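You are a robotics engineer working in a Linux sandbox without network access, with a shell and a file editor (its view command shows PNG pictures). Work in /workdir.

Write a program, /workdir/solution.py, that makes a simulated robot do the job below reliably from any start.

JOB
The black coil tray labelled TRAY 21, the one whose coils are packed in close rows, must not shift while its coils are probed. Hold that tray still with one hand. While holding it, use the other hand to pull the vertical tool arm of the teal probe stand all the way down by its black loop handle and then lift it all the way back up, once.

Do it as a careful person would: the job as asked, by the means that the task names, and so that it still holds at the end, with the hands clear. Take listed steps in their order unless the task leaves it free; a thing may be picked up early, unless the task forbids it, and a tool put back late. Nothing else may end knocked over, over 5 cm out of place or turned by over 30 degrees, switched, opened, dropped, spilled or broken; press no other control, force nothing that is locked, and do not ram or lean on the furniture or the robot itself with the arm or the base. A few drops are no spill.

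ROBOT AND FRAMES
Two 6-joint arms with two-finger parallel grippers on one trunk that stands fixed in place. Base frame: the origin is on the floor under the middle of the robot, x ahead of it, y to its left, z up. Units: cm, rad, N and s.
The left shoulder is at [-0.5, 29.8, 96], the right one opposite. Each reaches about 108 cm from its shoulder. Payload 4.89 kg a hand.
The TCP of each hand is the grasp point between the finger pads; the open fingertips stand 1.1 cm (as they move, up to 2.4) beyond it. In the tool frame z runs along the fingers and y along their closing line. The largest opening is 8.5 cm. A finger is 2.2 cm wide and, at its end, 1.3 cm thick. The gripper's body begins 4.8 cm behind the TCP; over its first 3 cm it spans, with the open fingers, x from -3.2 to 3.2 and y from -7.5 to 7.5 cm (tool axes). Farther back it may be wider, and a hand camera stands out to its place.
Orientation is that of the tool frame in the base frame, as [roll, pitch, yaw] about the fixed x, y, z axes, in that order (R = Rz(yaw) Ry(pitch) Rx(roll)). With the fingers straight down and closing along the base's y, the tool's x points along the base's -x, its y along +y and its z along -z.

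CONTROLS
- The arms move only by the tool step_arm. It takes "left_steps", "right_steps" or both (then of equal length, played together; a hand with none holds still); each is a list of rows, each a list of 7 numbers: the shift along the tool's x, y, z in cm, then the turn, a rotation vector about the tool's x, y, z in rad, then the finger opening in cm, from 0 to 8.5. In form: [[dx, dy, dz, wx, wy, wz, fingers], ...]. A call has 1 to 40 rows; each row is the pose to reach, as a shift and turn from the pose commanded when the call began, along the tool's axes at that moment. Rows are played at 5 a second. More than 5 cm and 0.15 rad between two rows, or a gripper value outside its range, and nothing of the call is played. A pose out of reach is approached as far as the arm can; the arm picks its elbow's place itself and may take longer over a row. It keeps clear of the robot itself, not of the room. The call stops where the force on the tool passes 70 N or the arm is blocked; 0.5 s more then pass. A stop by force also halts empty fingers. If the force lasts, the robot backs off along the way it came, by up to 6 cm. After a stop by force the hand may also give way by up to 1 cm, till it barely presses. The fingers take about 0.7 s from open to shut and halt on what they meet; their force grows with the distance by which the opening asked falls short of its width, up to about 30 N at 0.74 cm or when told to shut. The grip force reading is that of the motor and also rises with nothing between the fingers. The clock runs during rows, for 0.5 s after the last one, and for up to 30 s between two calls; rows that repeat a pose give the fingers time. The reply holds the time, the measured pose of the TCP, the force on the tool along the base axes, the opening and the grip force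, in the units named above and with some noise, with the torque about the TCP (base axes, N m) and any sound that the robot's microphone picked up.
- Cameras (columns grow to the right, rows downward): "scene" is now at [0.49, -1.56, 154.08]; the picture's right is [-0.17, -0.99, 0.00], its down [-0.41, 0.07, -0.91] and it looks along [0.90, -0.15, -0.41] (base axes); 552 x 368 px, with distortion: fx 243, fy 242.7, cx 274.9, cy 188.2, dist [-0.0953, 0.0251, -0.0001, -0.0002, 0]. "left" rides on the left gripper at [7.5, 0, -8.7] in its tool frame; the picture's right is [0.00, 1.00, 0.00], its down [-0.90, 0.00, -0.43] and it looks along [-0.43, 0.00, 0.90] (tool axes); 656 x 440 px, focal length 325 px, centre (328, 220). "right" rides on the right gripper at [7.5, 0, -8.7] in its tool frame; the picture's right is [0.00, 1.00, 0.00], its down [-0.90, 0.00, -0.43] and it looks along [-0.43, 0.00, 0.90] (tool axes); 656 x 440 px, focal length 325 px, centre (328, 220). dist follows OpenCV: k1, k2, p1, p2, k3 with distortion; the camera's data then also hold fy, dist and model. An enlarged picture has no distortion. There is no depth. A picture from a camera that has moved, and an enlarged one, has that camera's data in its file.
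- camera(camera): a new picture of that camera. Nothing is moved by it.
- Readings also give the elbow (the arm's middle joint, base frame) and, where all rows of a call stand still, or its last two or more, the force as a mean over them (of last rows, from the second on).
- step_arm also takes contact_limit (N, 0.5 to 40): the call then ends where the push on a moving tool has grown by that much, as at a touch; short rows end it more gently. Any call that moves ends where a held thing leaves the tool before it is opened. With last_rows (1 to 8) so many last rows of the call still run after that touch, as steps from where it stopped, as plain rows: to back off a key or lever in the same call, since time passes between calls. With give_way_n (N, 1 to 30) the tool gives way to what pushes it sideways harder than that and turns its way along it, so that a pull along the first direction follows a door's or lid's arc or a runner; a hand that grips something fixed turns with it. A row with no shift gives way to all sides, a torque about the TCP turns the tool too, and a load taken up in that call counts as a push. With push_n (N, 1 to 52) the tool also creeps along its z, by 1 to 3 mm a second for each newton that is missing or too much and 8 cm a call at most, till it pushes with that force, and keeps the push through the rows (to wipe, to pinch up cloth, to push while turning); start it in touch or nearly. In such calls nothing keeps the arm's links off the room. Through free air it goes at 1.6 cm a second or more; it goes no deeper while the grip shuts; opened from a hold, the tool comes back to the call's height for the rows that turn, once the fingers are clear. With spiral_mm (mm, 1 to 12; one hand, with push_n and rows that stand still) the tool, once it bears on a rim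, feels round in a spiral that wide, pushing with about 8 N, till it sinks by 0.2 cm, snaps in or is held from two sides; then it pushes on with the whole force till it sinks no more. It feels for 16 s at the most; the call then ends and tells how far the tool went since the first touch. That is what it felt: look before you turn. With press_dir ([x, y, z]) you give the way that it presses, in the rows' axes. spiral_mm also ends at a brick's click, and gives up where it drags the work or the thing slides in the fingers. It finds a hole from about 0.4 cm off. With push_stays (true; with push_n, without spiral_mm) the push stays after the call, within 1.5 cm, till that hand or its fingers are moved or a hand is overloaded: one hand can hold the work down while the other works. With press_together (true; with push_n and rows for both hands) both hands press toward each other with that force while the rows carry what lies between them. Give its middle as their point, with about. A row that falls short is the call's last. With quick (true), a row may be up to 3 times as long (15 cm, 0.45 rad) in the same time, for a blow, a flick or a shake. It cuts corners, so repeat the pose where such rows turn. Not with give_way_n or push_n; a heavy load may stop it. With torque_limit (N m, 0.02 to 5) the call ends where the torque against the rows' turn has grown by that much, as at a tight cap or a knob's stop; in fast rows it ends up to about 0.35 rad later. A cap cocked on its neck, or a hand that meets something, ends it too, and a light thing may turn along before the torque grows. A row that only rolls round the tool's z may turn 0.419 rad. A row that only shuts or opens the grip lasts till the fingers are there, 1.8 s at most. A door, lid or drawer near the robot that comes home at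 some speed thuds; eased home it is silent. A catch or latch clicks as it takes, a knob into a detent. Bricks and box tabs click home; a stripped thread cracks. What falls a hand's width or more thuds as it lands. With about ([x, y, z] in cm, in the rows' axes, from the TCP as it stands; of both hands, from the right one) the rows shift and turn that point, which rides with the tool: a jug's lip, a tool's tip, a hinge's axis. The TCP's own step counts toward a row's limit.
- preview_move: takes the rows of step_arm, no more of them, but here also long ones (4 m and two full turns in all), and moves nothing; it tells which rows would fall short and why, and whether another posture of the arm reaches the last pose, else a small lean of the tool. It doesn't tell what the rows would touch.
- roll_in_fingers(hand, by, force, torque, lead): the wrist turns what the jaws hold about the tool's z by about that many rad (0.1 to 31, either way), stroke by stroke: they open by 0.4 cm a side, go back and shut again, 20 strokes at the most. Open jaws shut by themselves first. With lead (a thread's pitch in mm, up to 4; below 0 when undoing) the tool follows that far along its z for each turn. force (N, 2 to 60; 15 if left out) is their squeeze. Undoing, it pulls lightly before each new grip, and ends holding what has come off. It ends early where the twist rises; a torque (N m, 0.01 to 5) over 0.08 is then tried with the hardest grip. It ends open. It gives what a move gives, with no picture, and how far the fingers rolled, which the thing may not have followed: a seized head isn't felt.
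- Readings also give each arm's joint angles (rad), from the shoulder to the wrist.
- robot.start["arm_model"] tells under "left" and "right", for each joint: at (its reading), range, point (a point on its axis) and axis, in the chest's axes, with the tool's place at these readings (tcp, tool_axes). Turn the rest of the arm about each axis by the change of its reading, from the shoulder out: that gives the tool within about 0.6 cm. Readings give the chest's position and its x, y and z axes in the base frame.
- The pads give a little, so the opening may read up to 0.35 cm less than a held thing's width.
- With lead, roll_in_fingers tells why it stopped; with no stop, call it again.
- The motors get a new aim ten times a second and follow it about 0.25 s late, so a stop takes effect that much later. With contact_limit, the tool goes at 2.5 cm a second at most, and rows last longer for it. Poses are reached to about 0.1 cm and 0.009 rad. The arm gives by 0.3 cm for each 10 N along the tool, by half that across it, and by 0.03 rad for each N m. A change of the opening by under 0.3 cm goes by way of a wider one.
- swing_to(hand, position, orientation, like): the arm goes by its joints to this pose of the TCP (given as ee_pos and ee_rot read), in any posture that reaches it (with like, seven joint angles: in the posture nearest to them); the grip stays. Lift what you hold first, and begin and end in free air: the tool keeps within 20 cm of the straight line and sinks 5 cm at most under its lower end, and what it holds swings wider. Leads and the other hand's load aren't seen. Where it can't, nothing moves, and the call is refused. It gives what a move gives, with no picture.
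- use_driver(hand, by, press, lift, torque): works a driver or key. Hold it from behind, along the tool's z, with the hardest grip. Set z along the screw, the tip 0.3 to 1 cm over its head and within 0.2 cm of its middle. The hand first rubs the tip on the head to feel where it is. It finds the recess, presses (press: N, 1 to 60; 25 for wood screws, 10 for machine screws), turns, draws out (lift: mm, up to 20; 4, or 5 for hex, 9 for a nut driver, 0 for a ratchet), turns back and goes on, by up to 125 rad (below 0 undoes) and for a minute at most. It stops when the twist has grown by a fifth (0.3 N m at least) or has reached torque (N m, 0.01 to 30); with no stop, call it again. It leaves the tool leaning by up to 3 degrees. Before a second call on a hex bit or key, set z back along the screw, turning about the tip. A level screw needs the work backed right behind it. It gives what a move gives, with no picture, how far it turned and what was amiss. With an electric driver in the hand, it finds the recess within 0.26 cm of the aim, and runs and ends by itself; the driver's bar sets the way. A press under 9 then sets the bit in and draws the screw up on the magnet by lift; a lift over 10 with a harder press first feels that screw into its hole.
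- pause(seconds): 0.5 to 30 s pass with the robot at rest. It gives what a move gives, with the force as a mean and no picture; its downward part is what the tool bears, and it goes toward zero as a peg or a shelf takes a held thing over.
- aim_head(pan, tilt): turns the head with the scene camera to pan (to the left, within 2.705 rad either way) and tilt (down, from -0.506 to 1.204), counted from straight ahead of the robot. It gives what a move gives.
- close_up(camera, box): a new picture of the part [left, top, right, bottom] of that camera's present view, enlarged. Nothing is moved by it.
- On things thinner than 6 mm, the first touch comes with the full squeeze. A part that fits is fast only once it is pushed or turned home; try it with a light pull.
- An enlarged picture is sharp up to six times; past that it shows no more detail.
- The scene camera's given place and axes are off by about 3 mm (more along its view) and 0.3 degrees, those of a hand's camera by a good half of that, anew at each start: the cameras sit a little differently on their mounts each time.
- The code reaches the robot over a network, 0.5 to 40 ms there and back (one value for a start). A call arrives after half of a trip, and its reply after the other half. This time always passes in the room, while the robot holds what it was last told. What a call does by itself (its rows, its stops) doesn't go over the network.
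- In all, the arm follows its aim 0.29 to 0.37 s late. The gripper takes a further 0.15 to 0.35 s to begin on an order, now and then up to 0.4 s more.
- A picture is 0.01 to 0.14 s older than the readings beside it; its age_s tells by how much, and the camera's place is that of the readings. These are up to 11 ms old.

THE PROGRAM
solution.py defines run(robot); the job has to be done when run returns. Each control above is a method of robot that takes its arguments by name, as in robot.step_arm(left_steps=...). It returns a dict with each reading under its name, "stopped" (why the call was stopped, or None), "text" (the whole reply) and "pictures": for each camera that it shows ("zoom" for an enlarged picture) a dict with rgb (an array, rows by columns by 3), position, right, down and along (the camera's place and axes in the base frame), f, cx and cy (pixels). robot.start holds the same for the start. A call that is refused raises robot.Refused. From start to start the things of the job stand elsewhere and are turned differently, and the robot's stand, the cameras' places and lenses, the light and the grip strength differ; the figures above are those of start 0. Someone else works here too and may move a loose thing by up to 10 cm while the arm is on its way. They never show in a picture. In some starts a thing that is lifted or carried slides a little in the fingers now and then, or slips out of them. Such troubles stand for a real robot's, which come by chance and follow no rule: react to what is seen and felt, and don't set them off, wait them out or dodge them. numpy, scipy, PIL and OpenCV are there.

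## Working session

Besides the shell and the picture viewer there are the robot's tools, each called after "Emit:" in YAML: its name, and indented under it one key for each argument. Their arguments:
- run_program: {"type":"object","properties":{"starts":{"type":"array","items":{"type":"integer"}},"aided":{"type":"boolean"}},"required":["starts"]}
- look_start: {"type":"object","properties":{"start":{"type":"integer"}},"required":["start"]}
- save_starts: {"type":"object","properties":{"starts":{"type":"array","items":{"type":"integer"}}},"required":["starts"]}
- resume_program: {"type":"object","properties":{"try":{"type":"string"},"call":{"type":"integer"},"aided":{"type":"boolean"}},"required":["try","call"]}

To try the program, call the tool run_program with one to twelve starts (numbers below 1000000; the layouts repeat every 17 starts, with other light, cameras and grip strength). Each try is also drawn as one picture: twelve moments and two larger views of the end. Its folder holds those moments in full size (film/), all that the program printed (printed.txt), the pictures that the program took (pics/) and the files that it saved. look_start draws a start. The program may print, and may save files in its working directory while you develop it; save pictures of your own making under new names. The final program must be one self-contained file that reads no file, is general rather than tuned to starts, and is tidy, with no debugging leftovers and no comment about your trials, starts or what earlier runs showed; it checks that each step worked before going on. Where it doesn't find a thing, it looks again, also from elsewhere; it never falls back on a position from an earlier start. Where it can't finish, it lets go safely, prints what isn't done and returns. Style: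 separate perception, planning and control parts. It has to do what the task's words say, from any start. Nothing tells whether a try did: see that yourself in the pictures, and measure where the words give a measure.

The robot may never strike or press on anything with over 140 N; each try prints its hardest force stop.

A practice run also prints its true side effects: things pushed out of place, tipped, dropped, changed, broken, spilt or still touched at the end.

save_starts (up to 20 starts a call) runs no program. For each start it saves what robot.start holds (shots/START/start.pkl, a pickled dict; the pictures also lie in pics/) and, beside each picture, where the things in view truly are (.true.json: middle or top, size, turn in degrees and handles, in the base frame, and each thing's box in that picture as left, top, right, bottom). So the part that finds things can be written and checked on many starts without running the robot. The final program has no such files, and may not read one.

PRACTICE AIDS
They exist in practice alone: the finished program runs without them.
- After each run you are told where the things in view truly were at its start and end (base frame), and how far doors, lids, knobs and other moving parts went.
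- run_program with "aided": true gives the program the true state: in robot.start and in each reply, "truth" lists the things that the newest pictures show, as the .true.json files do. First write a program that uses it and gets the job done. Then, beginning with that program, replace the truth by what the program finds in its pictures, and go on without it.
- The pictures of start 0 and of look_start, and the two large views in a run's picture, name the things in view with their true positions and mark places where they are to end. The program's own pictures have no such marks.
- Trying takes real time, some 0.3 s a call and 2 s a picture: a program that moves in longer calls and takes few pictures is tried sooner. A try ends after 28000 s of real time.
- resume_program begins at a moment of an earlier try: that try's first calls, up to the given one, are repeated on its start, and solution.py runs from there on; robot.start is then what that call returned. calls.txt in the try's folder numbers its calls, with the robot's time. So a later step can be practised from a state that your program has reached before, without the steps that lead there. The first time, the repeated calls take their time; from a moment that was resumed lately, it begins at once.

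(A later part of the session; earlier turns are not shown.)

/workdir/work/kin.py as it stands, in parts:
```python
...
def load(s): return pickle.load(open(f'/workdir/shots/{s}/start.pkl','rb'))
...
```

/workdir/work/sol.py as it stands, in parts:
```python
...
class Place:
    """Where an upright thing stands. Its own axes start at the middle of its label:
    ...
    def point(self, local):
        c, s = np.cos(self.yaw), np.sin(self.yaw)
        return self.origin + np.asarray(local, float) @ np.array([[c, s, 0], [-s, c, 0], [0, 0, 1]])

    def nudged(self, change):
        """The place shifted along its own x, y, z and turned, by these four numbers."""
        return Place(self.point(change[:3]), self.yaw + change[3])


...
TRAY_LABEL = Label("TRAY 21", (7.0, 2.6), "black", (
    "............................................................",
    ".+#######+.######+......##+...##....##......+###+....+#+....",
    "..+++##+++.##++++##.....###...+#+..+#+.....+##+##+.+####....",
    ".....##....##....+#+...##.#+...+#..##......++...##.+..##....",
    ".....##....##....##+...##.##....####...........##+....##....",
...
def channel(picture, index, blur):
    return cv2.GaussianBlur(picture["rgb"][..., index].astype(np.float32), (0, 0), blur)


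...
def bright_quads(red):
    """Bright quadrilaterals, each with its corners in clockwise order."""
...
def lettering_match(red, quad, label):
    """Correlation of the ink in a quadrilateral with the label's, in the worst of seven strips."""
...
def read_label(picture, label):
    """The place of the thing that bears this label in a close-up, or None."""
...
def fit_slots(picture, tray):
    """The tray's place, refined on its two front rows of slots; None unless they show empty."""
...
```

```bash
cd /workdir && cat work/sol.py && cat work/trace.py && ls runs
```

```text
"""Hold coil tray 21 still with the left hand while the right hand works the probe arm once.

The tray and the stand are found by reading their labels. The left hand presses the tray onto
the bench at an empty front corner; the right hand grips the loop handle, pulls it to its
lower stop and lifts it to its upper stop. Units are cm, rad and N, in the robot's base frame.
"""
from dataclasses import dataclass, replace
from itertools import product

import cv2
import numpy as np
from scipy.ndimage import map_coordinates
from scipy.optimize import least_squares, minimize
from scipy.spatial.transform import Rotation

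UP = np.array([0.0, 0.0, 1.0])


class Unfinished(Exception):
    """A step failed and cannot be made good."""


# ------------------------------------------------------------------ shapes of the things

@dataclass(frozen=True)
class Place:
    """Where an upright thing stands. Its own axes start at the middle of its label:
    x into the thing, y to the left of one who faces it, z up."""
    origin: np.ndarray
    yaw: float

    def point(self, local):
        c, s = np.cos(self.yaw), np.sin(self.yaw)
        return self.origin + np.asarray(local, float) @ np.array([[c, s, 0], [-s, c, 0], [0, 0, 1]])

    def nudged(self, change):
        """The place shifted along its own x, y, z and turned, by these four numbers."""
        return Place(self.point(change[:3]), self.yaw + change[3])


@dataclass(frozen=True)
class Label:
    text: str
    size: tuple
    backing: str
    lettering: tuple  # the ink over the middle 90 % of the width and 50 % of the height

    def corners(self):
        y, z = self.size[0] / 2, self.size[1] / 2
        return np.array([[0, y, z], [0, -y, z], [0, -y, -z], [0, y, -z]])


TRAY_LABEL = Label("TRAY 21", (7.0, 2.6), "black", (
    "............................................................",
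    ".+#######+.######+......##+...##....##......+###+....+#+....",
    "..+++##+++.##++++##.....###...+#+..+#+.....+##+##+.+####....",
    ".....##....##....+#+...##.#+...+#..##......++...##.+..##....",
    ".....##....##....##+...##.##....####...........##+....##....",
    ".....##....#######+...+#+.+#+...+##+..........##+.....##....",
    ".....##....##+++##....#######....##..........##+......##....",
    ".....##....##...##+..+##+++##....##.........##........##....",
    ".....##....##....##..##.....##...##........###++++..++##++..",
    ".....#+....+#....+#+.##.....+#...+#........######+.+#####+..",
    "............................................................"))
STAND_LABEL = Label("PROBE ARM", (7.0, 1.8), "teal", (
    "........................................................................",
    "..+####+..#####+...+####...#####+..######......+#+...+#####..+#+...##...",
    "..+#+.+##.#+..+#+.+#+..##..#+..+#..#+..........###...+#...##.###..+##...",
    "..+#...##.#+...#+.#+....#+.#+..+#..#+.........+#.#...+#...+#.###..#+#...",
    "..+#++##+.######..#+....#+.#####+..#####+.....#+.+#..+#####+.#+++.#.#...",
    "..+##++...##++#+..#+....#+.#+...#+.#+.........#####..+#++#+..#+.#++.#...",
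    "..+#......#+..##..+#+..##..#+..+#+.#+........##...#+.+#..+#..#+.##..#...",
    "..+#......#+...#+..+####...#####+..######....#+...+#.+#...+#.++.+#..#...",
    "........................................................................"))

TRAY_TOP = 7.0                                  # above the tray's label
SLOT_ROWS = (3.2, 7.6)                          # the two rows nearest the label
SLOT_COLUMNS = (-12.2, -6.1, 0.0, 6.1, 12.2)
SLOT_HALF = (0.47, 2.37)
HOLD_SPOT = (5.4, 12.0, TRAY_TOP)               # flat strip between those rows, at the left

HANDLE_AT_TOP = np.array([-3.85, 0.1, -17.4])   # middle of the loop's bar, from the stand's label
LOOP_HALF_WIDTH, LOOP_BEND, LOOP_RADIUS = 5.4, 1.6, 0.95
STROKE = 11.4

FINGERTIP_EDGE = np.array([1.1, 0.0, 2.4])      # leading edge of the shut fingers, in tool axes


# ------------------------------------------------------------------ perception

MIN_LETTERING = 0.62
MIN_SLOT_CONTRAST = 0.06
MIN_LOOP_CONTRAST = 0.10
CAMERAS = ("scene", "right", "left")
HEAD_AIMS = ((0.0, 0.6), (-0.5, 0.6), (0.5, 0.6), (0.0, 0.25), (0.0, 0.95))


def project(picture, points):
    """Pixel coordinates of points of the base frame."""
    offset = np.asarray(points, float) - picture["position"]
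    depth = np.maximum(offset @ picture["along"], 1e-3)
    x, y = offset @ picture["right"] / depth, offset @ picture["down"] / depth
    if picture.get("dist") is not None:
        r2 = x * x + y * y
        scale = 1 + picture["dist"][0] * r2 + picture["dist"][1] * r2 * r2
        x, y = x * scale, y * scale
    return np.stack([picture["cx"] + picture["f"] * x,
                     picture["cy"] + picture.get("fy", picture["f"]) * y], axis=-1)


def sample(image, pixels):
    return map_coordinates(image, [pixels[..., 1] - 0.5, pixels[..., 0] - 0.5], order=1, mode="nearest")


def channel(picture, index, blur):
    return cv2.GaussianBlur(picture["rgb"][..., index].astype(np.float32), (0, 0), blur)


def contrast(picture, image, dark_points, bright_points):
    """For each pair of points, by how much the first is the darker, within -0.3 to 0.3."""
    dark = sample(image, project(picture, dark_points))
    bright = sample(image, project(picture, bright_points))
    return np.clip((bright - dark) / (bright + dark + 4), -0.3, 0.3)


def label_candidates(picture, backing):
    """Bright oblongs on black or on teal as (pixel, length), the plainest first."""
    rgb = picture["rgb"].astype(np.float32)
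    red = channel(picture, 0, 0.7)
    found = []
    for level in np.geomspace(45, 210, 9):
        bright = cv2.morphologyEx((red > level).astype(np.uint8), cv2.MORPH_CLOSE, np.ones((2, 2), np.uint8))
        for contour in cv2.findContours(bright, cv2.RETR_LIST, cv2.CHAIN_APPROX_SIMPLE)[0]:
            middle, sides, _ = cv2.minAreaRect(contour)
            short, long = min(sides) + 1, max(sides) + 1
            if not (10 < long < 130 and short > 2.5 and 1.5 < long / short < 9):
                continue
            mask = cv2.drawContours(np.zeros_like(bright), [contour], 0, 1, cv2.FILLED)
            if mask.sum() < 0.55 * long * short:
                continue
            ring = cv2.dilate(mask, np.ones((7, 7), np.uint8)) > cv2.dilate(mask, np.ones((3, 3), np.uint8))
            paper, ground = np.percentile(rgb[mask > 0], 70, axis=0), np.median(rgb[ring], axis=0)
            if backing == "teal":
                likeness = np.clip((ground[1] / (ground[0] + 3) - 1) / 0.2, 0, 1) * (ground[1] > 0.17 * paper[1])
            else:
                likeness = np.clip(2 - 4 * ground.max() / paper[0], 0, 1)
            if paper[0] > 0.75 * paper[1]:
                standing_out = 1 - np.percentile(red[ring], 75) / paper[0]
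                found.append((likeness * standing_out * np.sqrt(min(long, 25)), np.array(middle), long))
    distinct = []
    for plainness, middle, long in sorted(found, key=lambda item: -item[0]):
        if plainness > 0.5 and all(np.linalg.norm(middle - other) > 0.5 * size for other, size in distinct):
            distinct.append((middle, long))
    return distinct


def sharpen_corners(red, quad):
    """Corners of a bright quadrilateral from lines fitted to its four edges."""
    offsets = np.arange(-4, 4.01, 0.25)
    lines = []
    for a, b in zip(quad, np.roll(quad, -1, axis=0)):
        outward = np.array([b[1] - a[1], a[0] - b[0]]) / np.linalg.norm(b - a)
        base = a + np.linspace(0.12, 0.88, 25)[:, None] * (b - a)
        profiles = sample(red, base[:, None] + offsets[None, :, None] * outward)
        fall = np.clip(-np.diff(profiles, axis=1), 0, None) ** 3 + 1e-9
        edge = base + (fall @ (offsets[:-1] + 0.125) / fall.sum(axis=1))[:, None] * outward
        dx, dy, x, y = cv2.fitLine(edge.astype(np.float32), cv2.DIST_HUBER, 0, 0.01, 0.01).ravel()
        lines.append(np.cross([x, y, 1], [x + dx, y + dy, 1]))
    crossings = np.cross(np.roll(lines, 1, axis=0), lines)
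    if np.abs(crossings[:, 2]).min() < 0.05:
        return quad
    return crossings[:, :2] / crossings[:, 2:]


def bright_quads(red):
    """Bright quadrilaterals, each with its corners in clockwise order."""
    quads = []
    for level in np.linspace(0.3, 0.9, 9) * np.percentile(red, 99.7):
        for contour in cv2.findContours((red > level).astype(np.uint8), cv2.RETR_LIST, cv2.CHAIN_APPROX_SIMPLE)[0]:
            area = cv2.contourArea(contour)
            if area < 400:
                continue
            hull = cv2.convexHull(contour)
            polygon = cv2.approxPolyDP(hull, 0.02 * cv2.arcLength(hull, True), True)
            if len(polygon) != 4 or area < 0.85 * cv2.contourArea(hull):
                continue
            quad = polygon[:, 0] + 0.5
            if cv2.contourArea(polygon, oriented=True) < 0:
                quad = quad[::-1]
            quad = sharpen_corners(red, sharpen_corners(red, quad))
            if all(np.linalg.norm(quad.mean(axis=0) - other.mean(axis=0)) > 1 for other in quads):
                quads.append(quad)
    return quads


def lettering_match(red, quad, label):
    """Correlation of the ink in a quadrilateral with the label's, in the worst of seven strips."""
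    wanted = np.array([[".+#".index(c) for c in row] for row in label.lettering], np.float32)
    sheet = np.float32([[0, 0], [320, 0], [320, 96], [0, 96]])
    warp = cv2.getPerspectiveTransform((quad - 0.5).astype(np.float32), sheet - 0.5)
    flat = cv2.warpPerspective(red, warp, (320, 96))[24:72, 16:304]
    ink = -cv2.resize(flat, wanted.shape[::-1], interpolation=cv2.INTER_AREA)
    scores = []
    for seen, known in zip(*(np.array_split(cv2.GaussianBlur(x, (0, 0), 0.7), 7, axis=1) for x in (ink, wanted))):
        seen, known = seen - seen.mean(), known - known.mean()
        scores.append((seen * known).sum() / (np.linalg.norm(seen) * np.linalg.norm(known) + 1e-6))
    return min(scores)


def place_from_corners(picture, quad, label):
    """The upright label's place from its corners, and the worst misfit in pixels."""
    x, y = (quad.mean(axis=0) - [picture["cx"], picture["cy"]]) / picture["f"]
    depth = label.size[0] * picture["f"] / np.linalg.norm(quad[1] - quad[0])
    guess = picture["position"] + depth * (picture["along"] + x * picture["right"] + y * picture["down"])

    def misfit(values):
        return (project(picture, Place(values[:3], values[3]).point(label.corners())) - quad).ravel()

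    fit = min((least_squares(misfit, [*guess, yaw]) for yaw in (-0.6, 0.0, 0.6)), key=lambda f: f.cost)
    return Place(fit.x[:3], fit.x[3]), np.abs(fit.fun).max()


def read_label(picture, label):
    """The place of the thing that bears this label in a close-up, or None."""
    red = channel(picture, 0, 0.8)
    readings = [(lettering_match(red, turned, label), turned)
                for quad in bright_quads(red) for turned in (np.roll(quad, k, axis=0) for k in range(4))]
    for match, quad in sorted(readings, key=lambda reading: -reading[0]):
        if match < MIN_LETTERING:
            break
        place, misfit = place_from_corners(picture, quad, label)
        if misfit < 0.8 + 0.004 * np.linalg.norm(quad[1] - quad[0]):
            return place
    return None


def slot_edge_points(margin):
    """Pairs of points inside and outside the edges of the front slots, slot by slot."""
    half_x, half_y = SLOT_HALF
    edges = [((side * half_x, y), (side, 0)) for side in (-1, 1) for y in np.linspace(-1.8, 1.8, 4)]
    edges += [((x, side * half_y), (0, side)) for side in (-1, 1) for x in (-0.15, 0.15)]
    on_edge = np.array([[*point, 0] for point, _ in edges])
    outward = np.array([[*normal, 0] for _, normal in edges])
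    middles = np.array([[x, y, TRAY_TOP] for x in SLOT_ROWS for y in SLOT_COLUMNS])[:, None]
    return middles + on_edge - margin * outward, middles + on_edge + margin * outward


def fit_slots(picture, tray):
    """The tray's place, refined on its two front rows of slots; None unless they show empty."""
    green = channel(picture, 1, 1.0)

    def darkness(change, pairs):
        place = tray.nudged(np.multiply(change, [1, 1, 1, 0.05]))
        return contrast(picture, green, place.point(pairs[0]), place.point(pairs[1])).mean(axis=1)

    coarse, fine = slot_edge_points(0.45), slot_edge_points(0.2)
    grid = product(np.linspace(-2, 2, 11), np.linspace(-1.8, 1.8, 7), np.linspace(-1.2, 1.2, 5), (-0.4, 0, 0.4))
    best = np.array(max(grid, key=lambda change: darkness(change, coarse).mean()))
    for pairs in (coarse, fine):
        simplex = best + np.vstack([np.zeros(4), 0.3 * np.eye(4)])
        best = minimize(lambda change: -darkness(change, pairs).mean(), best, method="Nelder-Mead",
                        options={"initial_simplex": simplex, "xatol": 0.01, "fatol": 1e-4}).x
    empty = (darkness(best, coarse) > MIN_SLOT_CONTRAST).reshape(len(SLOT_ROWS), -1)
    if empty.sum() < 8 or not empty[:, -1].all():
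        return None
    return tray.nudged(best * [1, 1, 1, 0.05])


def loop_centre_line():
    """Points along the loop's tube, from the middle of its bar, in the stand's axes."""
    straight = LOOP_HALF_WIDTH - LOOP_BEND
    half = [(0, y, 0) for y in np.arange(0, straight, 0.5)]
    half += [(LOOP_BEND * (1 - np.cos(a)), straight + LOOP_BEND * np.sin(a), 0) for a in np.linspace(0, np.pi / 2, 6)]
    half += [(x, LOOP_HALF_WIDTH, 0) for x in np.arange(LOOP_BEND + 0.5, 4.5, 0.5)]
    half = np.array(half)
    return np.vstack([half[:0:-1] * [1, -1, 1], half])


def fit_handle(picture, stand):
    """The middle of the loop's bar, sought all along its slide by its dark outline; or None."""
    green = channel(picture, 1, 1.0)
    line = loop_centre_line() + HANDLE_AT_TOP

    def darkness(change):
        points = stand.point(line + change)
        across = np.cross(np.gradient(points, axis=0), points - picture["position"])
        across = np.array([across, -across]) / np.linalg.norm(across, axis=1)[:, None]
        return contrast(picture, green, points + (LOOP_RADIUS - 0.2) * across,
                        points + (LOOP_RADIUS + 0.2) * across).mean()

    grid = product([0.0], np.linspace(-0.75, 0.75, 7), np.arange(-STROKE - 1.5, 1.5, 0.08))
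    best = np.array(max(grid, key=lambda change: darkness(np.array(change))))
    return stand.point(HANDLE_AT_TOP + best) if darkness(best) > MIN_LOOP_CONTRAST else None


class Eyes:
    """Takes the pictures in which the labels are read."""

    def __init__(self, robot):
        self.robot = robot

    def picture(self, camera):
        return self.robot.camera(camera=camera)["pictures"][camera]

    def close_up(self, camera, view, pixel, span):
        height, width = view["rgb"].shape[:2]
        size = np.array([width, height]) * np.clip(span / width, 1 / 6, 0.9)
        corner = np.clip(pixel - size / 2, 0, [width, height] - size)
        box = [int(value) for value in (*corner, *(corner + size))]
        return self.robot.close_up(camera=camera, box=box)["pictures"]["zoom"]
< truncated lines 312-371 >
...ading), np.cos(heading), 0.0])
    return np.column_stack([np.cross(closing, along), closing, along]) @ Rotation.from_euler("z", roll).as_matrix()


def rest_poses():
    """Both hands high, near the robot and out of the head camera's way."""
    return {"left": Pose(np.array([48.0, 23.0, 126.0]), tool_axes(np.radians(-30), np.radians(55))),
            "right": Pose(np.array([48.0, -29.0, 127.0]), tool_axes(0.0, np.radians(30), -np.pi / 2))}


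def hold_pose(tray):
    """Shut fingertips on the tray, the hand leaning back and left, clear of the probe bar."""
    axes = tool_axes(tray.yaw - np.radians(30), np.radians(55))
    return Pose(tray.point(HOLD_SPOT) - axes @ FINGERTIP_EDGE, axes)


def grip_pose(stand, handle):
    """One finger over the loop's bar and one under it, the wrist raised and off to the right."""
    axes = tool_axes(stand.yaw, np.radians(30), -np.pi / 2) @ Rotation.from_euler("y", np.radians(-12)).as_matrix()
    return Pose(handle, axes)


def shift_between(before, after):
    """How far the tray's holding spot has gone."""
    return np.linalg.norm(after.point(HOLD_SPOT) - before.point(HOLD_SPOT))


# ------------------------------------------------------------------ control

class Arms:
    """Turns poses into rows for step_arm and keeps the newest readings."""
    MAX_ROWS = 38

    def __init__(self, robot):
        self.robot = robot
        self.state = robot.start
        self.opening = {"left": 8.5, "right": 8.5}

    def pose(self, hand):
        axes = Rotation.from_euler("xyz", self.state[f"{hand}_ee_rot"]).as_matrix()
        return Pose(np.array(self.state[f"{hand}_ee_pos"], float), axes)

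    def height(self, hand):
        return self.state[f"{hand}_ee_pos"][2]

    def width(self, hand):
        return self.state[f"{hand}_width"]

    def upward_force(self, hand):
        """The upward force of the world on the tool."""
        return self.state[f"{hand}_wrist_force"][2]

    def offset_to(self, hand, goal):
        here = self.pose(hand)
        turn = Rotation.from_matrix(here.axes.T @ goal.axes).as_rotvec()
        return np.concatenate([here.axes.T @ (goal.position - here.position), turn])

    def play(self, offsets, fractions, **options):
        """Go by these fractions of each hand's offset; tells whether the call was stopped."""
        steps = {f"{hand}_steps": [[*(offset * part).tolist(), self.opening[hand]] for part in fractions]
                 for hand, offset in offsets.items()}
        self.state = self.robot.step_arm(**steps, **options)
        return bool(self.state["stopped"])

    def travel(self, **goals):
        """Move through free air and check the arrival."""
        for _ in range(3):
            offsets = {hand: self.offset_to(hand, goal) for hand, goal in goals.items()}
            effort = max(max(np.linalg.norm(o[:3]) / 2.5, np.linalg.norm(o[3:]) / 0.08) for o in offsets.values())
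            count = int(np.clip(np.ceil(effort), 3, self.MAX_ROWS))
            if self.play(offsets, [*(1 - np.cos(np.pi * np.arange(1, count + 1) / count)) / 2, 1.0, 1.0]):
                raise Unfinished(f"a free move was stopped ({self.state['stopped']})")
            left_over = np.array([self.offset_to(hand, goal) for hand, goal in goals.items()])
            if np.abs(left_over[:, :3]).max() < 0.5 and np.abs(left_over[:, 3:]).max() < 0.04:
                return
        raise Unfinished("a hand cannot reach its place")

    def feel(self, hand, position, pace, limit):
        """Go straight toward a position, pace cm a row; tells whether something stopped the hand."""
        offset = self.offset_to(hand, replace(self.pose(hand), position=position))
        count = int(np.clip(np.ceil(np.linalg.norm(offset[:3]) / pace), 1, self.MAX_ROWS))
        return self.play({hand: offset}, np.arange(1, count + 1) / count, contact_limit=limit)

    def stay(self, hand, rows, **options):
        self.play({hand: np.zeros(6)}, np.zeros(rows), **options)

    def set_fingers(self, hand, opening):
        self.opening[hand] = opening
        self.stay(hand, 6)

    def press_down(self, hand, force):
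        """Push straight down, and go on pushing while the other hand works."""
        self.stay(hand, 10, push_n=force, push_stays=True, press_dir=(self.pose(hand).axes.T @ -UP).tolist())


class Job:
    """The steps of the job, each checked before the next."""
    HOLD_FORCE = 20.0
    TOUCH_FORCE = 4.0
    STOP_FORCE = 15.0
    HOVER = 10.0            # back from the tray along the fingers, which clears the coils
    STAND_VIEW = 26.0       # back from the handle along the fingers, with the stand's label in view
    HANDLE_VIEW = 12.0
    GRIP_OPENING = 5.5
    MOVED = 1.0             # two sightings of the tray farther apart than this mean that it has moved
    END_TOLERANCE = 0.5
    TRIES = 4

    def __init__(self, robot):
        self.robot, self.arms, self.eyes = robot, Arms(robot), Eyes(robot)
        self.to_do = ["hold the tray still", "pull the probe arm all the way down", "lift it all the way up"]
        self.stand = None
        self.handle = None          # where the middle of the loop's bar was last seen or felt
        self.tray = None            # where the tray was seen when the hand took hold
        self.hold_height = None
        self.left_at_tray = False
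        self.right_at_handle = False

    def perform(self):
        hold, pull, lift = self.to_do
        self.arms.travel(**rest_poses())
        self.stand = self.eyes.search(STAND_LABEL)
        self.hold_tray()
        self.measure_stand()
        self.take_handle()
        bottom = self.slide_to_stop(-1)
        self.arms.stay("right", 4)
        self.to_do.remove(pull)
        top = self.lift_and_release()
        self.to_do.remove(lift)
        if top - bottom < STROKE - self.END_TOLERANCE:
            self.to_do.append(pull)
            raise Unfinished(f"the stroke was only {top - bottom:.1f} cm long")
        self.arms.travel(right=rest_poses()["right"])
        if not (self.tray_is_held() and self.tray_is_at(self.tray)):
            raise Unfinished("the tray is not seen held where it was")
        self.to_do.remove(hold)
        return top - bottom

    # The left hand

    def hold_tray(self):
        """Find the tray, hover over it, see that it is still there, and press it down."""
        tray = self.eyes.search(TRAY_LABEL)
        self.arms.opening["left"] = 0.0
        for _ in range(self.TRIES + 2):
            self.arms.travel(left=hold_pose(tray).backed(self.HOVER))
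            seen = self.eyes.find_with(CAMERAS, TRAY_LABEL, tray)
            if seen is not None and shift_between(tray, seen) > self.MOVED:
                tray = seen
                continue
            if seen is not None and self.put_hand_on(seen):
                self.tray = seen
                return
            self.leave_tray()
            self.arms.travel(left=rest_poses()["left"])
            tray = self.eyes.search(TRAY_LABEL)
        raise Unfinished("no firm hold on the tray was found")

    def put_hand_on(self, tray):
        """From the hover, come down on the tray and press; tells whether it is held as planned."""
        fitted = fit_slots(self.eyes.picture("left"), tray) or fit_slots(self.eyes.near("scene", tray, 45.0), tray)
        if fitted is None:
            return False
        goal = hold_pose(fitted)
        self.left_at_tray = True
        if self.arms.feel("left", goal.raised(1.5).position, 0.4, self.TOUCH_FORCE):
            return False
        touched = self.arms.feel("left", goal.raised(-1.2).position, 0.15, self.TOUCH_FORCE)
        if not touched or abs(self.arms.height("left") - goal.position[2]) > 1.0:
            return False
        self.hold_height = self.arms.height("left")
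        self.arms.press_down("left", self.HOLD_FORCE)
        return self.tray_is_held() and self.tray_is_at(tray)

    def tray_is_held(self):
        return (self.arms.upward_force("left") > 0.6 * self.HOLD_FORCE
                and abs(self.arms.height("left") - self.hold_height) < 0.6)

    def tray_is_at(self, place):
        seen = self.eyes.find_with(CAMERAS, TRAY_LABEL, place)
        return seen is not None and shift_between(place, seen) < self.MOVED

    def renew_hold(self):
        self.leave_handle()
        self.arms.travel(right=rest_poses()["right"])
        self.leave_tray()
        self.hold_tray()

    def leave_tray(self):
        if self.left_at_tray:
            self.arms.travel(left=self.arms.pose("left").raised(1.5))
            self.arms.travel(left=self.arms.pose("left").backed(self.HOVER))
            self.left_at_tray = False

    # The right hand

    def measure_stand(self):
        """Read the stand's label again from near by, with the hand that will grip its handle."""
        for distance in (self.STAND_VIEW, self.STAND_VIEW + 6):
            self.arms.travel(right=grip_pose(self.stand, self.stand.point(HANDLE_AT_TOP)).backed(distance))
            seen = self.eyes.find("right", STAND_LABEL, self.stand)
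            if seen is not None:
                self.stand = Place(seen.origin, (seen.yaw + self.stand.yaw) / 2)
                break
        self.handle = self.stand.point(HANDLE_AT_TOP)

    def look_at_handle(self):
        for distance in (self.HANDLE_VIEW, self.HANDLE_VIEW + 5, self.HANDLE_VIEW - 3):
            self.arms.travel(right=grip_pose(self.stand, self.handle).backed(distance))
            seen = fit_handle(self.eyes.picture("right"), self.stand)
            if seen is not None:
                self.handle = seen
                return
        raise Unfinished("the loop handle was not seen")

    def handle_is_gripped(self):
        return self.arms.opening["right"] == 0.0 and abs(self.arms.width("right") - 2 * LOOP_RADIUS) < 0.6

    def take_handle(self):
        for _ in range(self.TRIES):
            self.leave_handle()
            self.arms.opening["right"] = self.GRIP_OPENING
            self.look_at_handle()
            if not self.tray_is_held():
                self.renew_hold()
                continue
            goal = grip_pose(self.stand, self.handle)
            self.arms.travel(right=goal.backed(6.0))
            self.right_at_handle = True
            if self.arms.feel("right", goal.position, 0.4, self.TOUCH_FORCE + 1):
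                continue
            self.arms.set_fingers("right", 0.0)
            if self.handle_is_gripped():
                return
        raise Unfinished("the loop handle could not be gripped")

    def leave_handle(self):
        if self.right_at_handle:
            for _ in range(self.TRIES):
                self.arms.set_fingers("right", self.GRIP_OPENING)
                if self.arms.width("right") > self.GRIP_OPENING - 1:
                    break
            self.arms.travel(right=self.arms.pose("right").backed(self.HANDLE_VIEW))
            self.right_at_handle = False

    def slide_to_stop(self, way, needs_hold=True):
        """Slide the arm down (-1) or up (1) till a light push moves it no farther; gives that height."""
        end = self.stand.point(HANDLE_AT_TOP)[2] - (STROKE if way < 0 else 0.0)
        for _ in range(12):
            if needs_hold and not self.tray_is_held():
                self.renew_hold()
            if not self.handle_is_gripped():
                self.take_handle()
                continue
            start = self.arms.pose("right").position
            to_go = way * (end - start[2])
            if to_go < -1.5:
                break
            distance, pace = (to_go - 1.2, 0.45) if to_go > 2.5 else (2.5, 0.12)
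            stopped = self.arms.feel("right", start + way * distance * UP, pace, self.STOP_FORCE)
            if self.handle_is_gripped():
                self.handle = self.arms.pose("right").position
                if stopped and abs(self.handle[2] - start[2]) < 0.1:
                    if to_go > 3 * self.END_TOLERANCE:
                        raise Unfinished(f"the probe arm is blocked {to_go:.1f} cm before its stop")
                    return self.handle[2]
        raise Unfinished("the probe arm's stop was not felt")

    def lift_and_release(self):
        """Lift the arm to its upper stop, let go and see that it stays there; gives that height."""
        for _ in range(self.TRIES):
            top = self.slide_to_stop(1)
            self.leave_handle()
            self.look_at_handle()
            if self.handle[2] > top - 1.5 * self.END_TOLERANCE:
                return top
        raise Unfinished("the probe arm does not stay up")

    # The end

    def withdraw(self):
        """Leave the probe arm up if it is in hand, then take the hands away, the holding one last."""
        steps = [self.leave_handle, lambda: self.arms.travel(right=rest_poses()["right"]),
                 self.leave_tray, lambda: self.arms.travel(left=rest_poses()["left"])]
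        if self.handle_is_gripped():
            steps.insert(0, lambda: self.slide_to_stop(1, needs_hold=False))
        for step in steps:
            try:
                step()
            except (Unfinished, self.robot.Refused) as trouble:
                print(f"While taking the hands away: {trouble}.")


def run(robot):
    job = Job(robot)
    try:
        stroke = job.perform()
        print(f"Done: the probe arm went {stroke:.1f} cm down and back up while TRAY 21 was held still.")
    except (Unfinished, robot.Refused) as trouble:
        print(f"Not done: {', '.join(job.to_do)}; {trouble}.")
    finally:
        job.withdraw()


_run = run
def run(robot):
    import builtins
    np.set_printoptions(precision=2, suppress=True, linewidth=170)
    g = globals(); log = open('trace.txt', 'w')
    def say(*a): builtins.print(*a, file=log, flush=True)
    def wrap(name, show):
        f = g[name]
        def w(*a, **k):
            r = f(*a, **k); show(r, *a); return r
        g[name] = w
    wrap('read_label', lambda r, p, l: say(' label', l.text, 'f', round(p['f']), None if r is None else ((r.point(HANDLE_AT_TOP) if l is STAND_LABEL else r.point([18.6, 0, 1])), float(round(np.degrees(r.yaw), 1)))))
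    wrap('fit_slots', lambda r, *a: say(' slots', None if r is None else (r.point([18.6, 0, 1]), float(round(np.degrees(r.yaw), 1)))))
    wrap('fit_handle', lambda r, *a: say(' handle', r))
    play = Arms.play
    def p(self, offsets, fractions, **o):
        r = play(self, offsets, fractions, **o); s = self.state
        say('%5.1f' % s['time_s'], '+'.join(h[0] for h in offsets), ','.join(k[:4] for k in o), 'L', s['left_ee_pos'], s['left_wrist_force'], 'R', s['right_ee_pos'], s['right_wrist_force'], s['right_width'], (s['stopped'] or '')[25:60], [v for k, v in s.items() if 'sound' in k] or '')
        return r
    Arms.play = p
    _run(robot)
002_start1
003_start0
004_start9
005_start14
005_start6
005_start9
006_start2
006_start9
007_start17
007_start18
007_start20
007_start21
007_start22
007_start23
007_start24
007_start25
008_start11
008_start14
008_start2
008_start3
008_start5
008_start8
```

```bash
cd /workdir && sed -n 296,380p work/sol.py; cat solution.py | tail -40; ls runs/008_start8
```

```text
class Eyes:
    """Takes the pictures in which the labels are read."""

    def __init__(self, robot):
        self.robot = robot

    def picture(self, camera):
        return self.robot.camera(camera=camera)["pictures"][camera]

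    def close_up(self, camera, view, pixel, span):
        height, width = view["rgb"].shape[:2]
        size = np.array([width, height]) * np.clip(span / width, 1 / 6, 0.9)
        corner = np.clip(pixel - size / 2, 0, [width, height] - size)
        box = [int(value) for value in (*corner, *(corner + size))]
        return self.robot.close_up(camera=camera, box=box)["pictures"]["zoom"]

    def near(self, camera, place, span):
        """A close-up that shows span cm around a thing's label."""
        view = self.picture(camera)
        distance = np.linalg.norm(place.origin - view["position"])
        return self.close_up(camera, view, project(view, place.origin), span * view["f"] / distance)

    def find(self, camera, label, expected=None):
        """Look for a label in one camera's present view, first where it is expected."""
        view = self.picture(camera)
        spots = label_candidates(view, label.backing)[:8]
        if expected is not None:
            corners = project(view, expected.point(label.corners()))
            if np.all((corners > 0) & (corners < view["rgb"].shape[1::-1])):
                spots.insert(0, (corners.mean(axis=0), np.linalg.norm(corners[1] - corners[0])))
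        for pixel, length in spots:
            place = read_label(self.close_up(camera, view, pixel, 3 * length), label)
            if place is not None:
                return place
        return None

    def find_with(self, cameras, label, expected=None):
        for camera in cameras:
            place = self.find(camera, label, expected)
            if place is not None:
                return place
        return None

    def search(self, label):
        """Look for a label with the head in several aims, then with the hands' cameras."""
        for pan, tilt in HEAD_AIMS:
            self.robot.aim_head(pan=pan, tilt=tilt)
            place = self.find("scene", label)
            if place is not None:
                return place
        place = self.find_with(CAMERAS[1:], label)
        if place is None:
            raise Unfinished(f"the label {label.text} was not found")
        return place


# ------------------------------------------------------------------ planning

@dataclass(frozen=True)
class Pose:
    """A pose of a TCP; the columns of axes are the tool's x, y and z."""
    position: np.ndarray
    axes: np.ndarray

    def backed(self, distance):
        return replace(self, position=self.position - distance * self.axes[:, 2])

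    def raised(self, height):
        return replace(self, position=self.position + height * UP)


def tool_axes(heading, dip, roll=0.0):
    """Fingers toward a heading and dipped below level; unrolled, they close level."""
    along = np.array([np.cos(heading) * np.cos(dip), np.sin(heading) * np.cos(dip), -np.sin(dip)])
    closing = np.array([-np.sin(heading), np.cos(heading), 0.0])
    return np.column_stack([np.cross(closing, along), closing, along]) @ Rotation.from_euler("z", roll).as_matrix()


def rest_poses():
    """Both hands high, near the robot and out of the head camera's way."""
    return {"left": Pose(np.array([48.0, 23.0, 126.0]), tool_axes(np.radians(-30), np.radians(55))),
            "right": Pose(np.array([48.0, -29.0, 127.0]), tool_axes(0.0, np.radians(30), -np.pi / 2))}


def hold_pose(tray):
    def withdraw(self):
        """Leave the probe arm up if it is in hand, then take the hands away, the holding one last."""
        steps = [self.leave_handle, lambda: self.arms.travel(right=rest_poses()["right"]),
                 self.leave_tray, lambda: self.arms.travel(left=rest_poses()["left"])]
        if self.handle_is_gripped():
            steps.insert(0, lambda: self.slide_to_stop(1, needs_hold=False))
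        for step in steps:
            try:
                step()
            except (Unfinished, self.robot.Refused) as trouble:
                print(f"While taking the hands away: {trouble}.")


def run(robot):
    job = Job(robot)
    try:
        stroke = job.perform()
        print(f"Done: the probe arm went {stroke:.1f} cm down and back up while TRAY 21 was held still.")
    except (Unfinished, robot.Refused) as trouble:
        print(f"Not done: {', '.join(job.to_do)}; {trouble}.")
    finally:
        job.withdraw()


def run(robot):
    import pickle
    np.set_printoptions(precision=2, suppress=True, linewidth=170)
    T={t['name']:t for t in robot.start['truth']}
    H=np.array(T['vertical tool arm']['handles'][0]);C=np.array(T['test tray']['centre']);yaw=(np.radians(T['test tray']['yaw'])+np.pi)%np.pi-np.pi/2
    a,e=Arms(robot),Eyes(robot);a.travel(**rest_poses());robot.aim_head(pan=0,tilt=.6)
    out={'truth':(H,C,yaw),'z':[]}
    v=e.picture('scene');out['scene']=v
    for p,l in label_candidates(v,'black')[:3]: out['z'].append(e.close_up('scene',v,p,3*l))
    tr=Place(Place(C,yaw).point([-18.6,0,-1]),yaw)
    out['near']=e.near('scene',tr,45.)
    for cam in('right','left'):
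        out[cam]=e.picture(cam)
    for lab in (STAND_LABEL,TRAY_LABEL):
        p=e.find('right',lab);print('right',lab.text,None if p is None else (p.point(HANDLE_AT_TOP)-H if lab is STAND_LABEL else p.point([18.6,0,1])-C))
    pickle.dump(out,open('data.pkl','wb'))
calls.txt
data.pkl
film
film.png
pics
printed.txt
solution.py
```

View /workdir/start0/pics/000_scene.png

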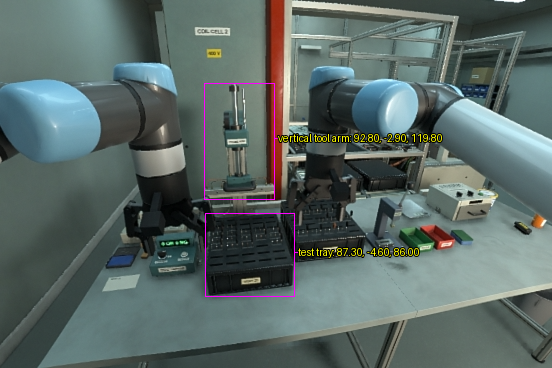

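```bash
cd /workdir && cat > work/t2.py <<'EOF'
import sys,pickle,glob
sys.path.insert(0,'work')
from sol import *
import sol
np.set_printoptions(precision=2,suppress=True)
ims=[];ims2=[]
for d in sorted(glob.glob('runs/008_start*')):
    o=pickle.load(open(d+'/data.pkl','rb'))
    H,C,yaw=o['truth']
    sc=[]
    for z in o['z']:
        red=channel(z,0,0.8)
        m=[lettering_match(red,np.roll(q,k,axis=0),TRAY_LABEL) for q in bright_quads(red) for k in range(4)]
        p=read_label(z,TRAY_LABEL)
        sc.append((round(float(max(m)),2) if m else None, None if p is None else p.point([18.6,0,1])-C))
        ims.append(cv2.resize(z['rgb'],(330,220)))
    tr=Place(Place(C,yaw).point([-18.6,0,-1]),yaw)
    f=fit_slots(o['near'],tr.nudged([0.6,-0.4,0.2,0.01]))
    print(d,sc,'slots',None if f is None else (f.point([18.6,0,1])-C, round(np.degrees(f.yaw-yaw),1)))
    ims2.append(o['right']['rgb'])
from PIL import Image
Image.fromarray(np.vstack([np.hstack(ims[i:i+6]) for i in range(0,18,6)])).save('work/z.png')
Image.fromarray(np.vstack([np.hstack(ims2[i:i+3]) for i in range(0,6,3)])).save('work/r.png')
EOF
python3 work/t2.py
```

```text
runs/008_start11 [(0.94, array([0.18, 0.25, 0.37])), (-0.22, None), (0.74, array([ -0.1 , -36.87,   0.57]))] slots (array([ 0.88,  0.36, -0.44]), np.float64(-0.1))
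runs/008_start14 [(0.95, array([-0.01, -0.31,  0.01])), (-0.1, None), (0.71, array([ -0.11, -37.67,   0.13]))] slots (array([-0.47, -0.18,  0.1 ]), np.float64(-0.0))
runs/008_start2 [(0.93, array([-0.62, -0.1 ,  0.11])), (0.75, array([ 20.69, -36.91,  -0.1 ])), (-0.12, None)] slots (array([-1.35,  0.1 ,  0.54]), np.float64(-0.9))
runs/008_start3 [(0.96, array([0.02, 0.3 , 0.3 ])), (0.7, array([  1.68, -36.  ,   0.27])), (-0.19, None)] slots (array([-0.91,  0.53,  0.72]), np.float64(0.1))
runs/008_start5 [(0.86, array([ 0.2 ,  0.11, -0.89])), (0.72, array([ -0.13, -36.97,  -0.66])), (-0.15, None)] slots (array([ 0.2 ,  0.43, -1.2 ]), np.float64(-0.1))
runs/008_start8 [(-0.06, None), (0.94, array([-0.34,  0.43,  0.45])), (0.7, array([ -0.4 , -36.84,   0.64]))] slots (array([-0.36,  0.68,  0.19]), np.float64(0.7))
```

View /workdir/work/z.png

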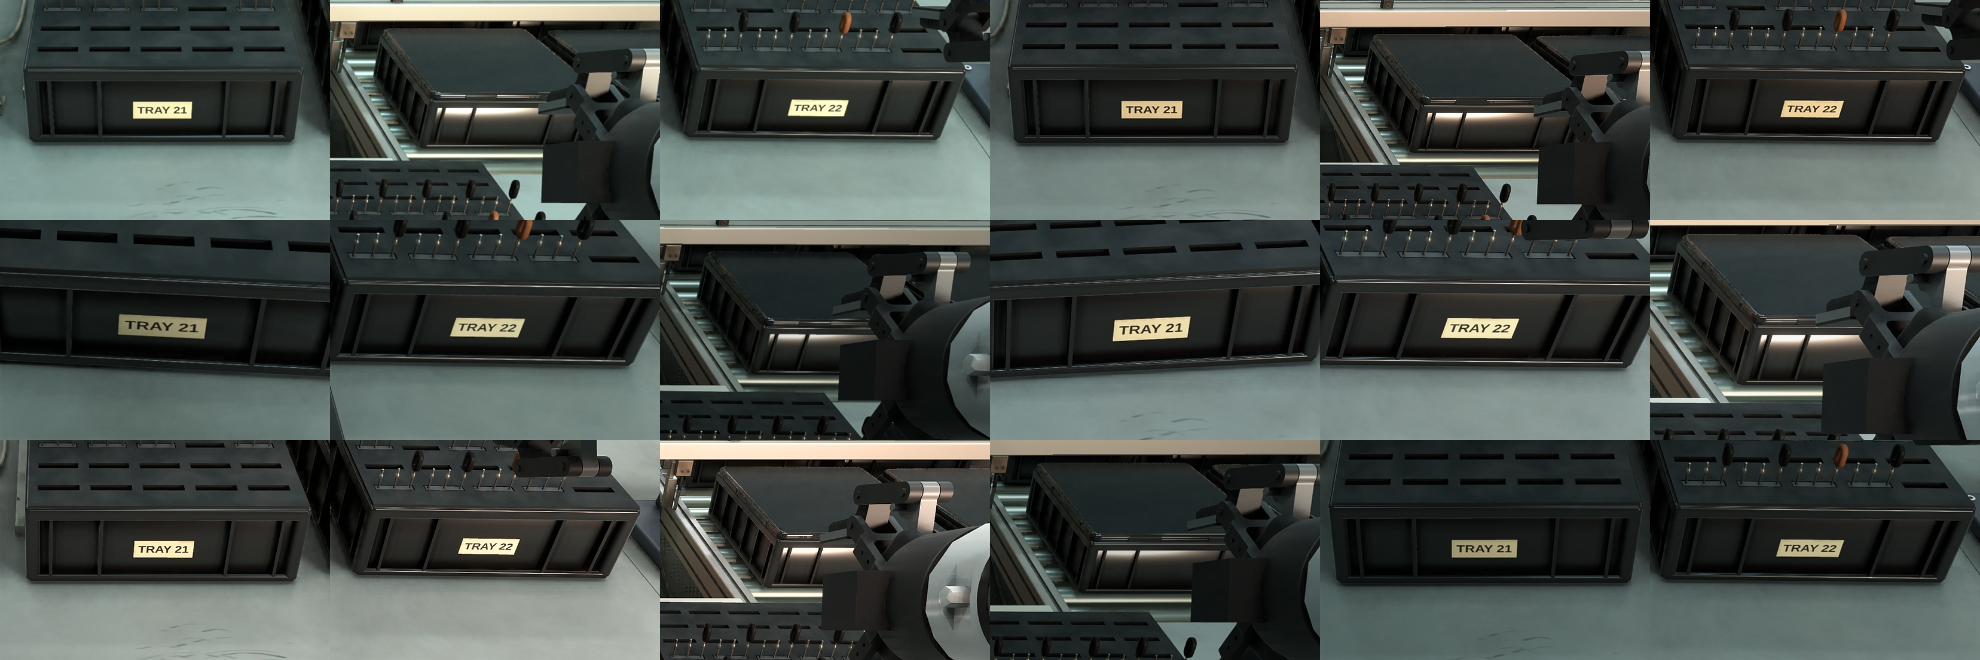

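View /workdir/work/r.png

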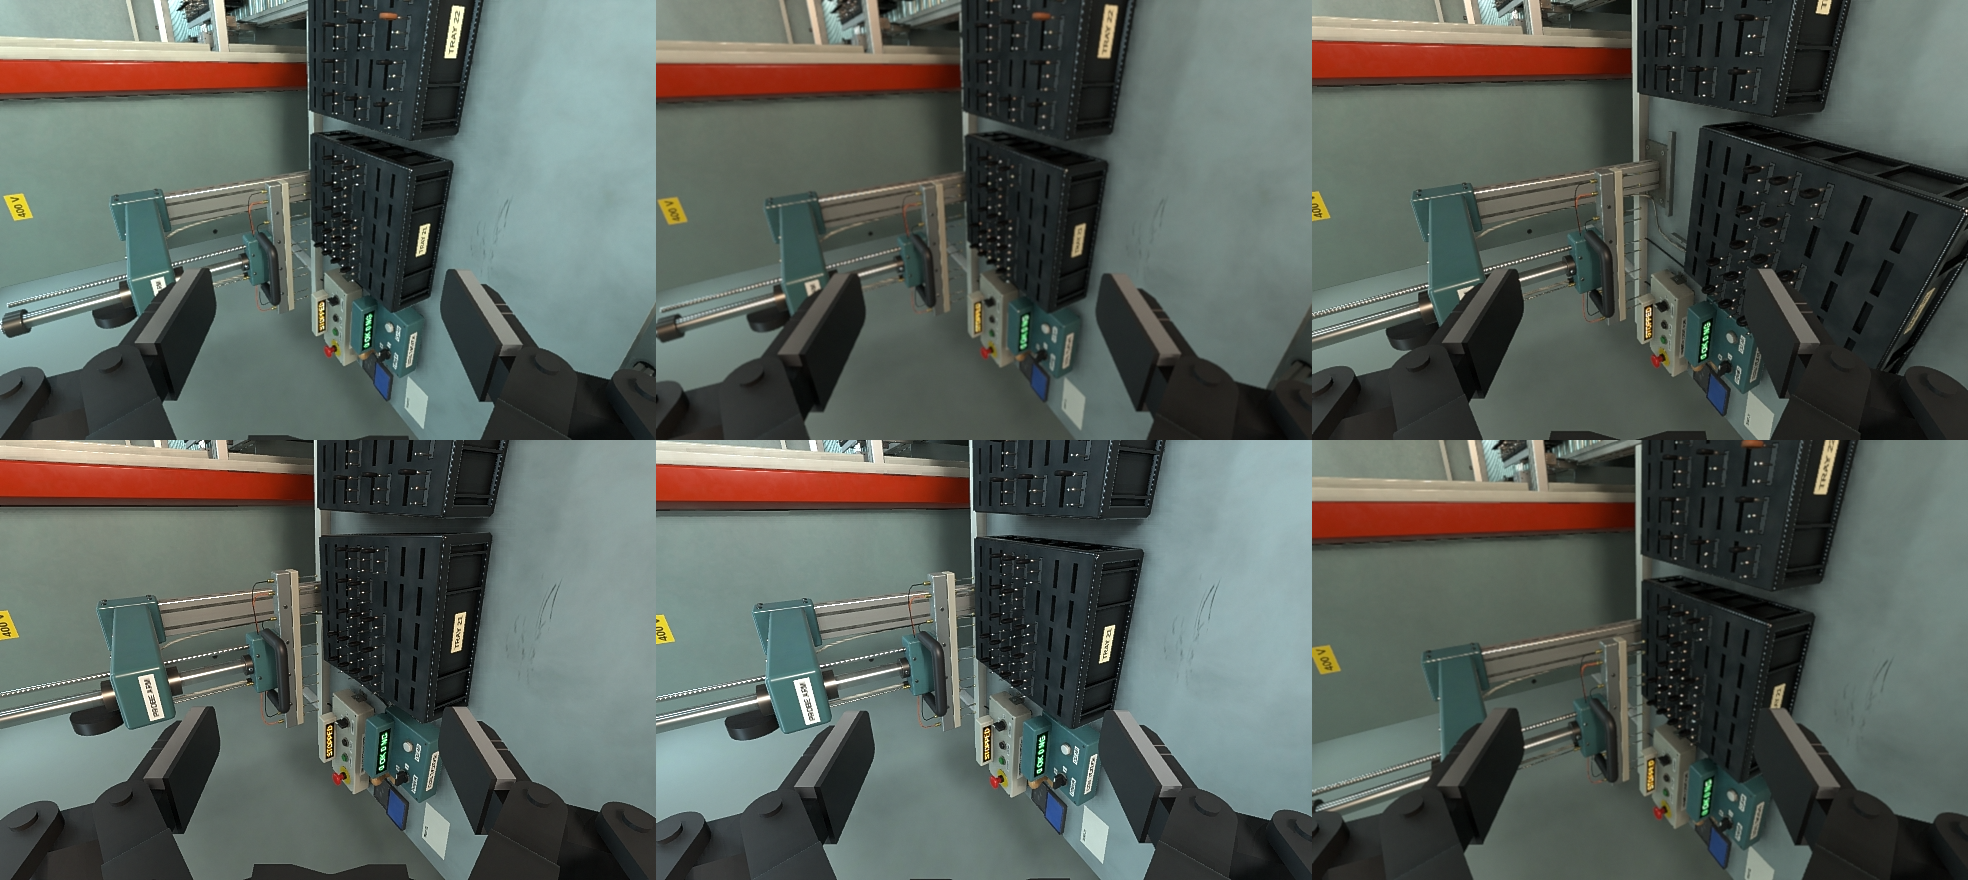

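```bash
cd /workdir && ls runs/007_start17/pics | head -40; cat runs/007_start17/pics/$(ls runs/007_start17/pics | grep zoom | grep json | head -1); cat > work/t3.py <<'EOF'
import sys,pickle,glob
sys.path.insert(0,'work')
from sol import *
inks={21:[],22:[]}
def ink(red,quad):
    sheet = np.float32([[0, 0], [320, 0], [320, 96], [0, 96]])
    warp = cv2.getPerspectiveTransform((quad - 0.5).astype(np.float32), sheet - 0.5)
    flat = cv2.warpPerspective(red, warp, (320, 96))[24:72, 16:304]
    return -cv2.resize(flat, (60,11), interpolation=cv2.INTER_AREA)
for d in sorted(glob.glob('runs/008_start*')):
    o=pickle.load(open(d+'/data.pkl','rb'))
    for z in o['z']:
        red=channel(z,0,0.8)
        m=[(lettering_match(red,np.roll(q,k,axis=0),TRAY_LABEL),np.roll(q,k,axis=0)) for q in bright_quads(red) for k in range(4)]
        s,q=max(m,key=lambda x:x[0])
        if s>0.6:
            i=ink(channel(z,0,0.3),q); i=(i-np.percentile(i,30))/(np.percentile(i,99)-np.percentile(i,30))
            inks[21 if s>0.8 else 22].append(i)
for k,v in inks.items():
    m=np.mean(v,axis=0)
    print(k,len(v))
    for r in m: print(''.join('.' if x<0.28 else '+' if x<0.62 else '#' for x in r))
EOF
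python3 work/t3.py
```

```text
000_left.json
000_left.png
000_right.json
000_right.png
000_scene.json
000_scene.png
004_scene.json
004_scene.png
005_zoom.json
005_zoom.png
006_zoom.json
006_zoom.png
008_scene.json
008_scene.png
009_zoom.json
009_zoom.png
011_scene.json
011_scene.png
012_zoom.json
012_zoom.png
013_left.json
013_left.png
019_scene.json
019_scene.png
020_zoom.json
020_zoom.png
022_right.json
022_right.png
023_zoom.json
023_zoom.png
026_right.json
026_right.png
046_right.json
046_right.png
{"position": [0.24, -0.01, 152.47], "right": [-0.0006, -1.0, 0.0], "down": [-0.5653, 0.0003, -0.8249], "along": [0.8249, -0.0005, -0.5653], "f": 1362.8, "cx": 621.6, "cy": 46.4, "age_s": 0.026}21 6
............................................................
.+#######+.+#####++.....+#+...+#....+#......+###+....+#+....
..++###+++.###++###+....###+..+##..+#+.....+##+##+.+####....
....+##....##....+#+...+#+##...+#+.##.......+..+##.+++#+....
....+##....##....##+...##.+#....####+..........+#+....#+....
....+##....#######+...+#+.+#+...+##+..........+#+.....#+....
....+##....##+++##....#######....##..........##+......#+....
....+##....##...##+..+##+++##+...##.........##+.......#+....
....+##....##....##..+#+....##...##........###++++..++##++..
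.....#+....+#....+#+.+#.....+#...+#........+#####+.+#####+..
............................................................
22 6
............................................................
.+#######+.+#####+......+#+...##....+#......+###+...+###+...
..++###+++.###++###....+###...+#+..+#+.....+##+##+.+##+##+..
....+##....##....+#+...+#+#+...##+.##......++..+#+.++..+#+..
....+##....##....##+...#+.##....####+..........##+.....##+..
....+##....#######+...+#+.+#+...+##+..........##+.....##+...
....+##....##++###....#######....##.........+##+....+##+....
....+##....##...##+..+##+++##+...##........+##+....+##+.....
....+##....##....##..##+...+#+...##........###++++.###++++..
.....#+....++....+#+.++.....++...+#........+#####+.+#####+..
............................................................
```

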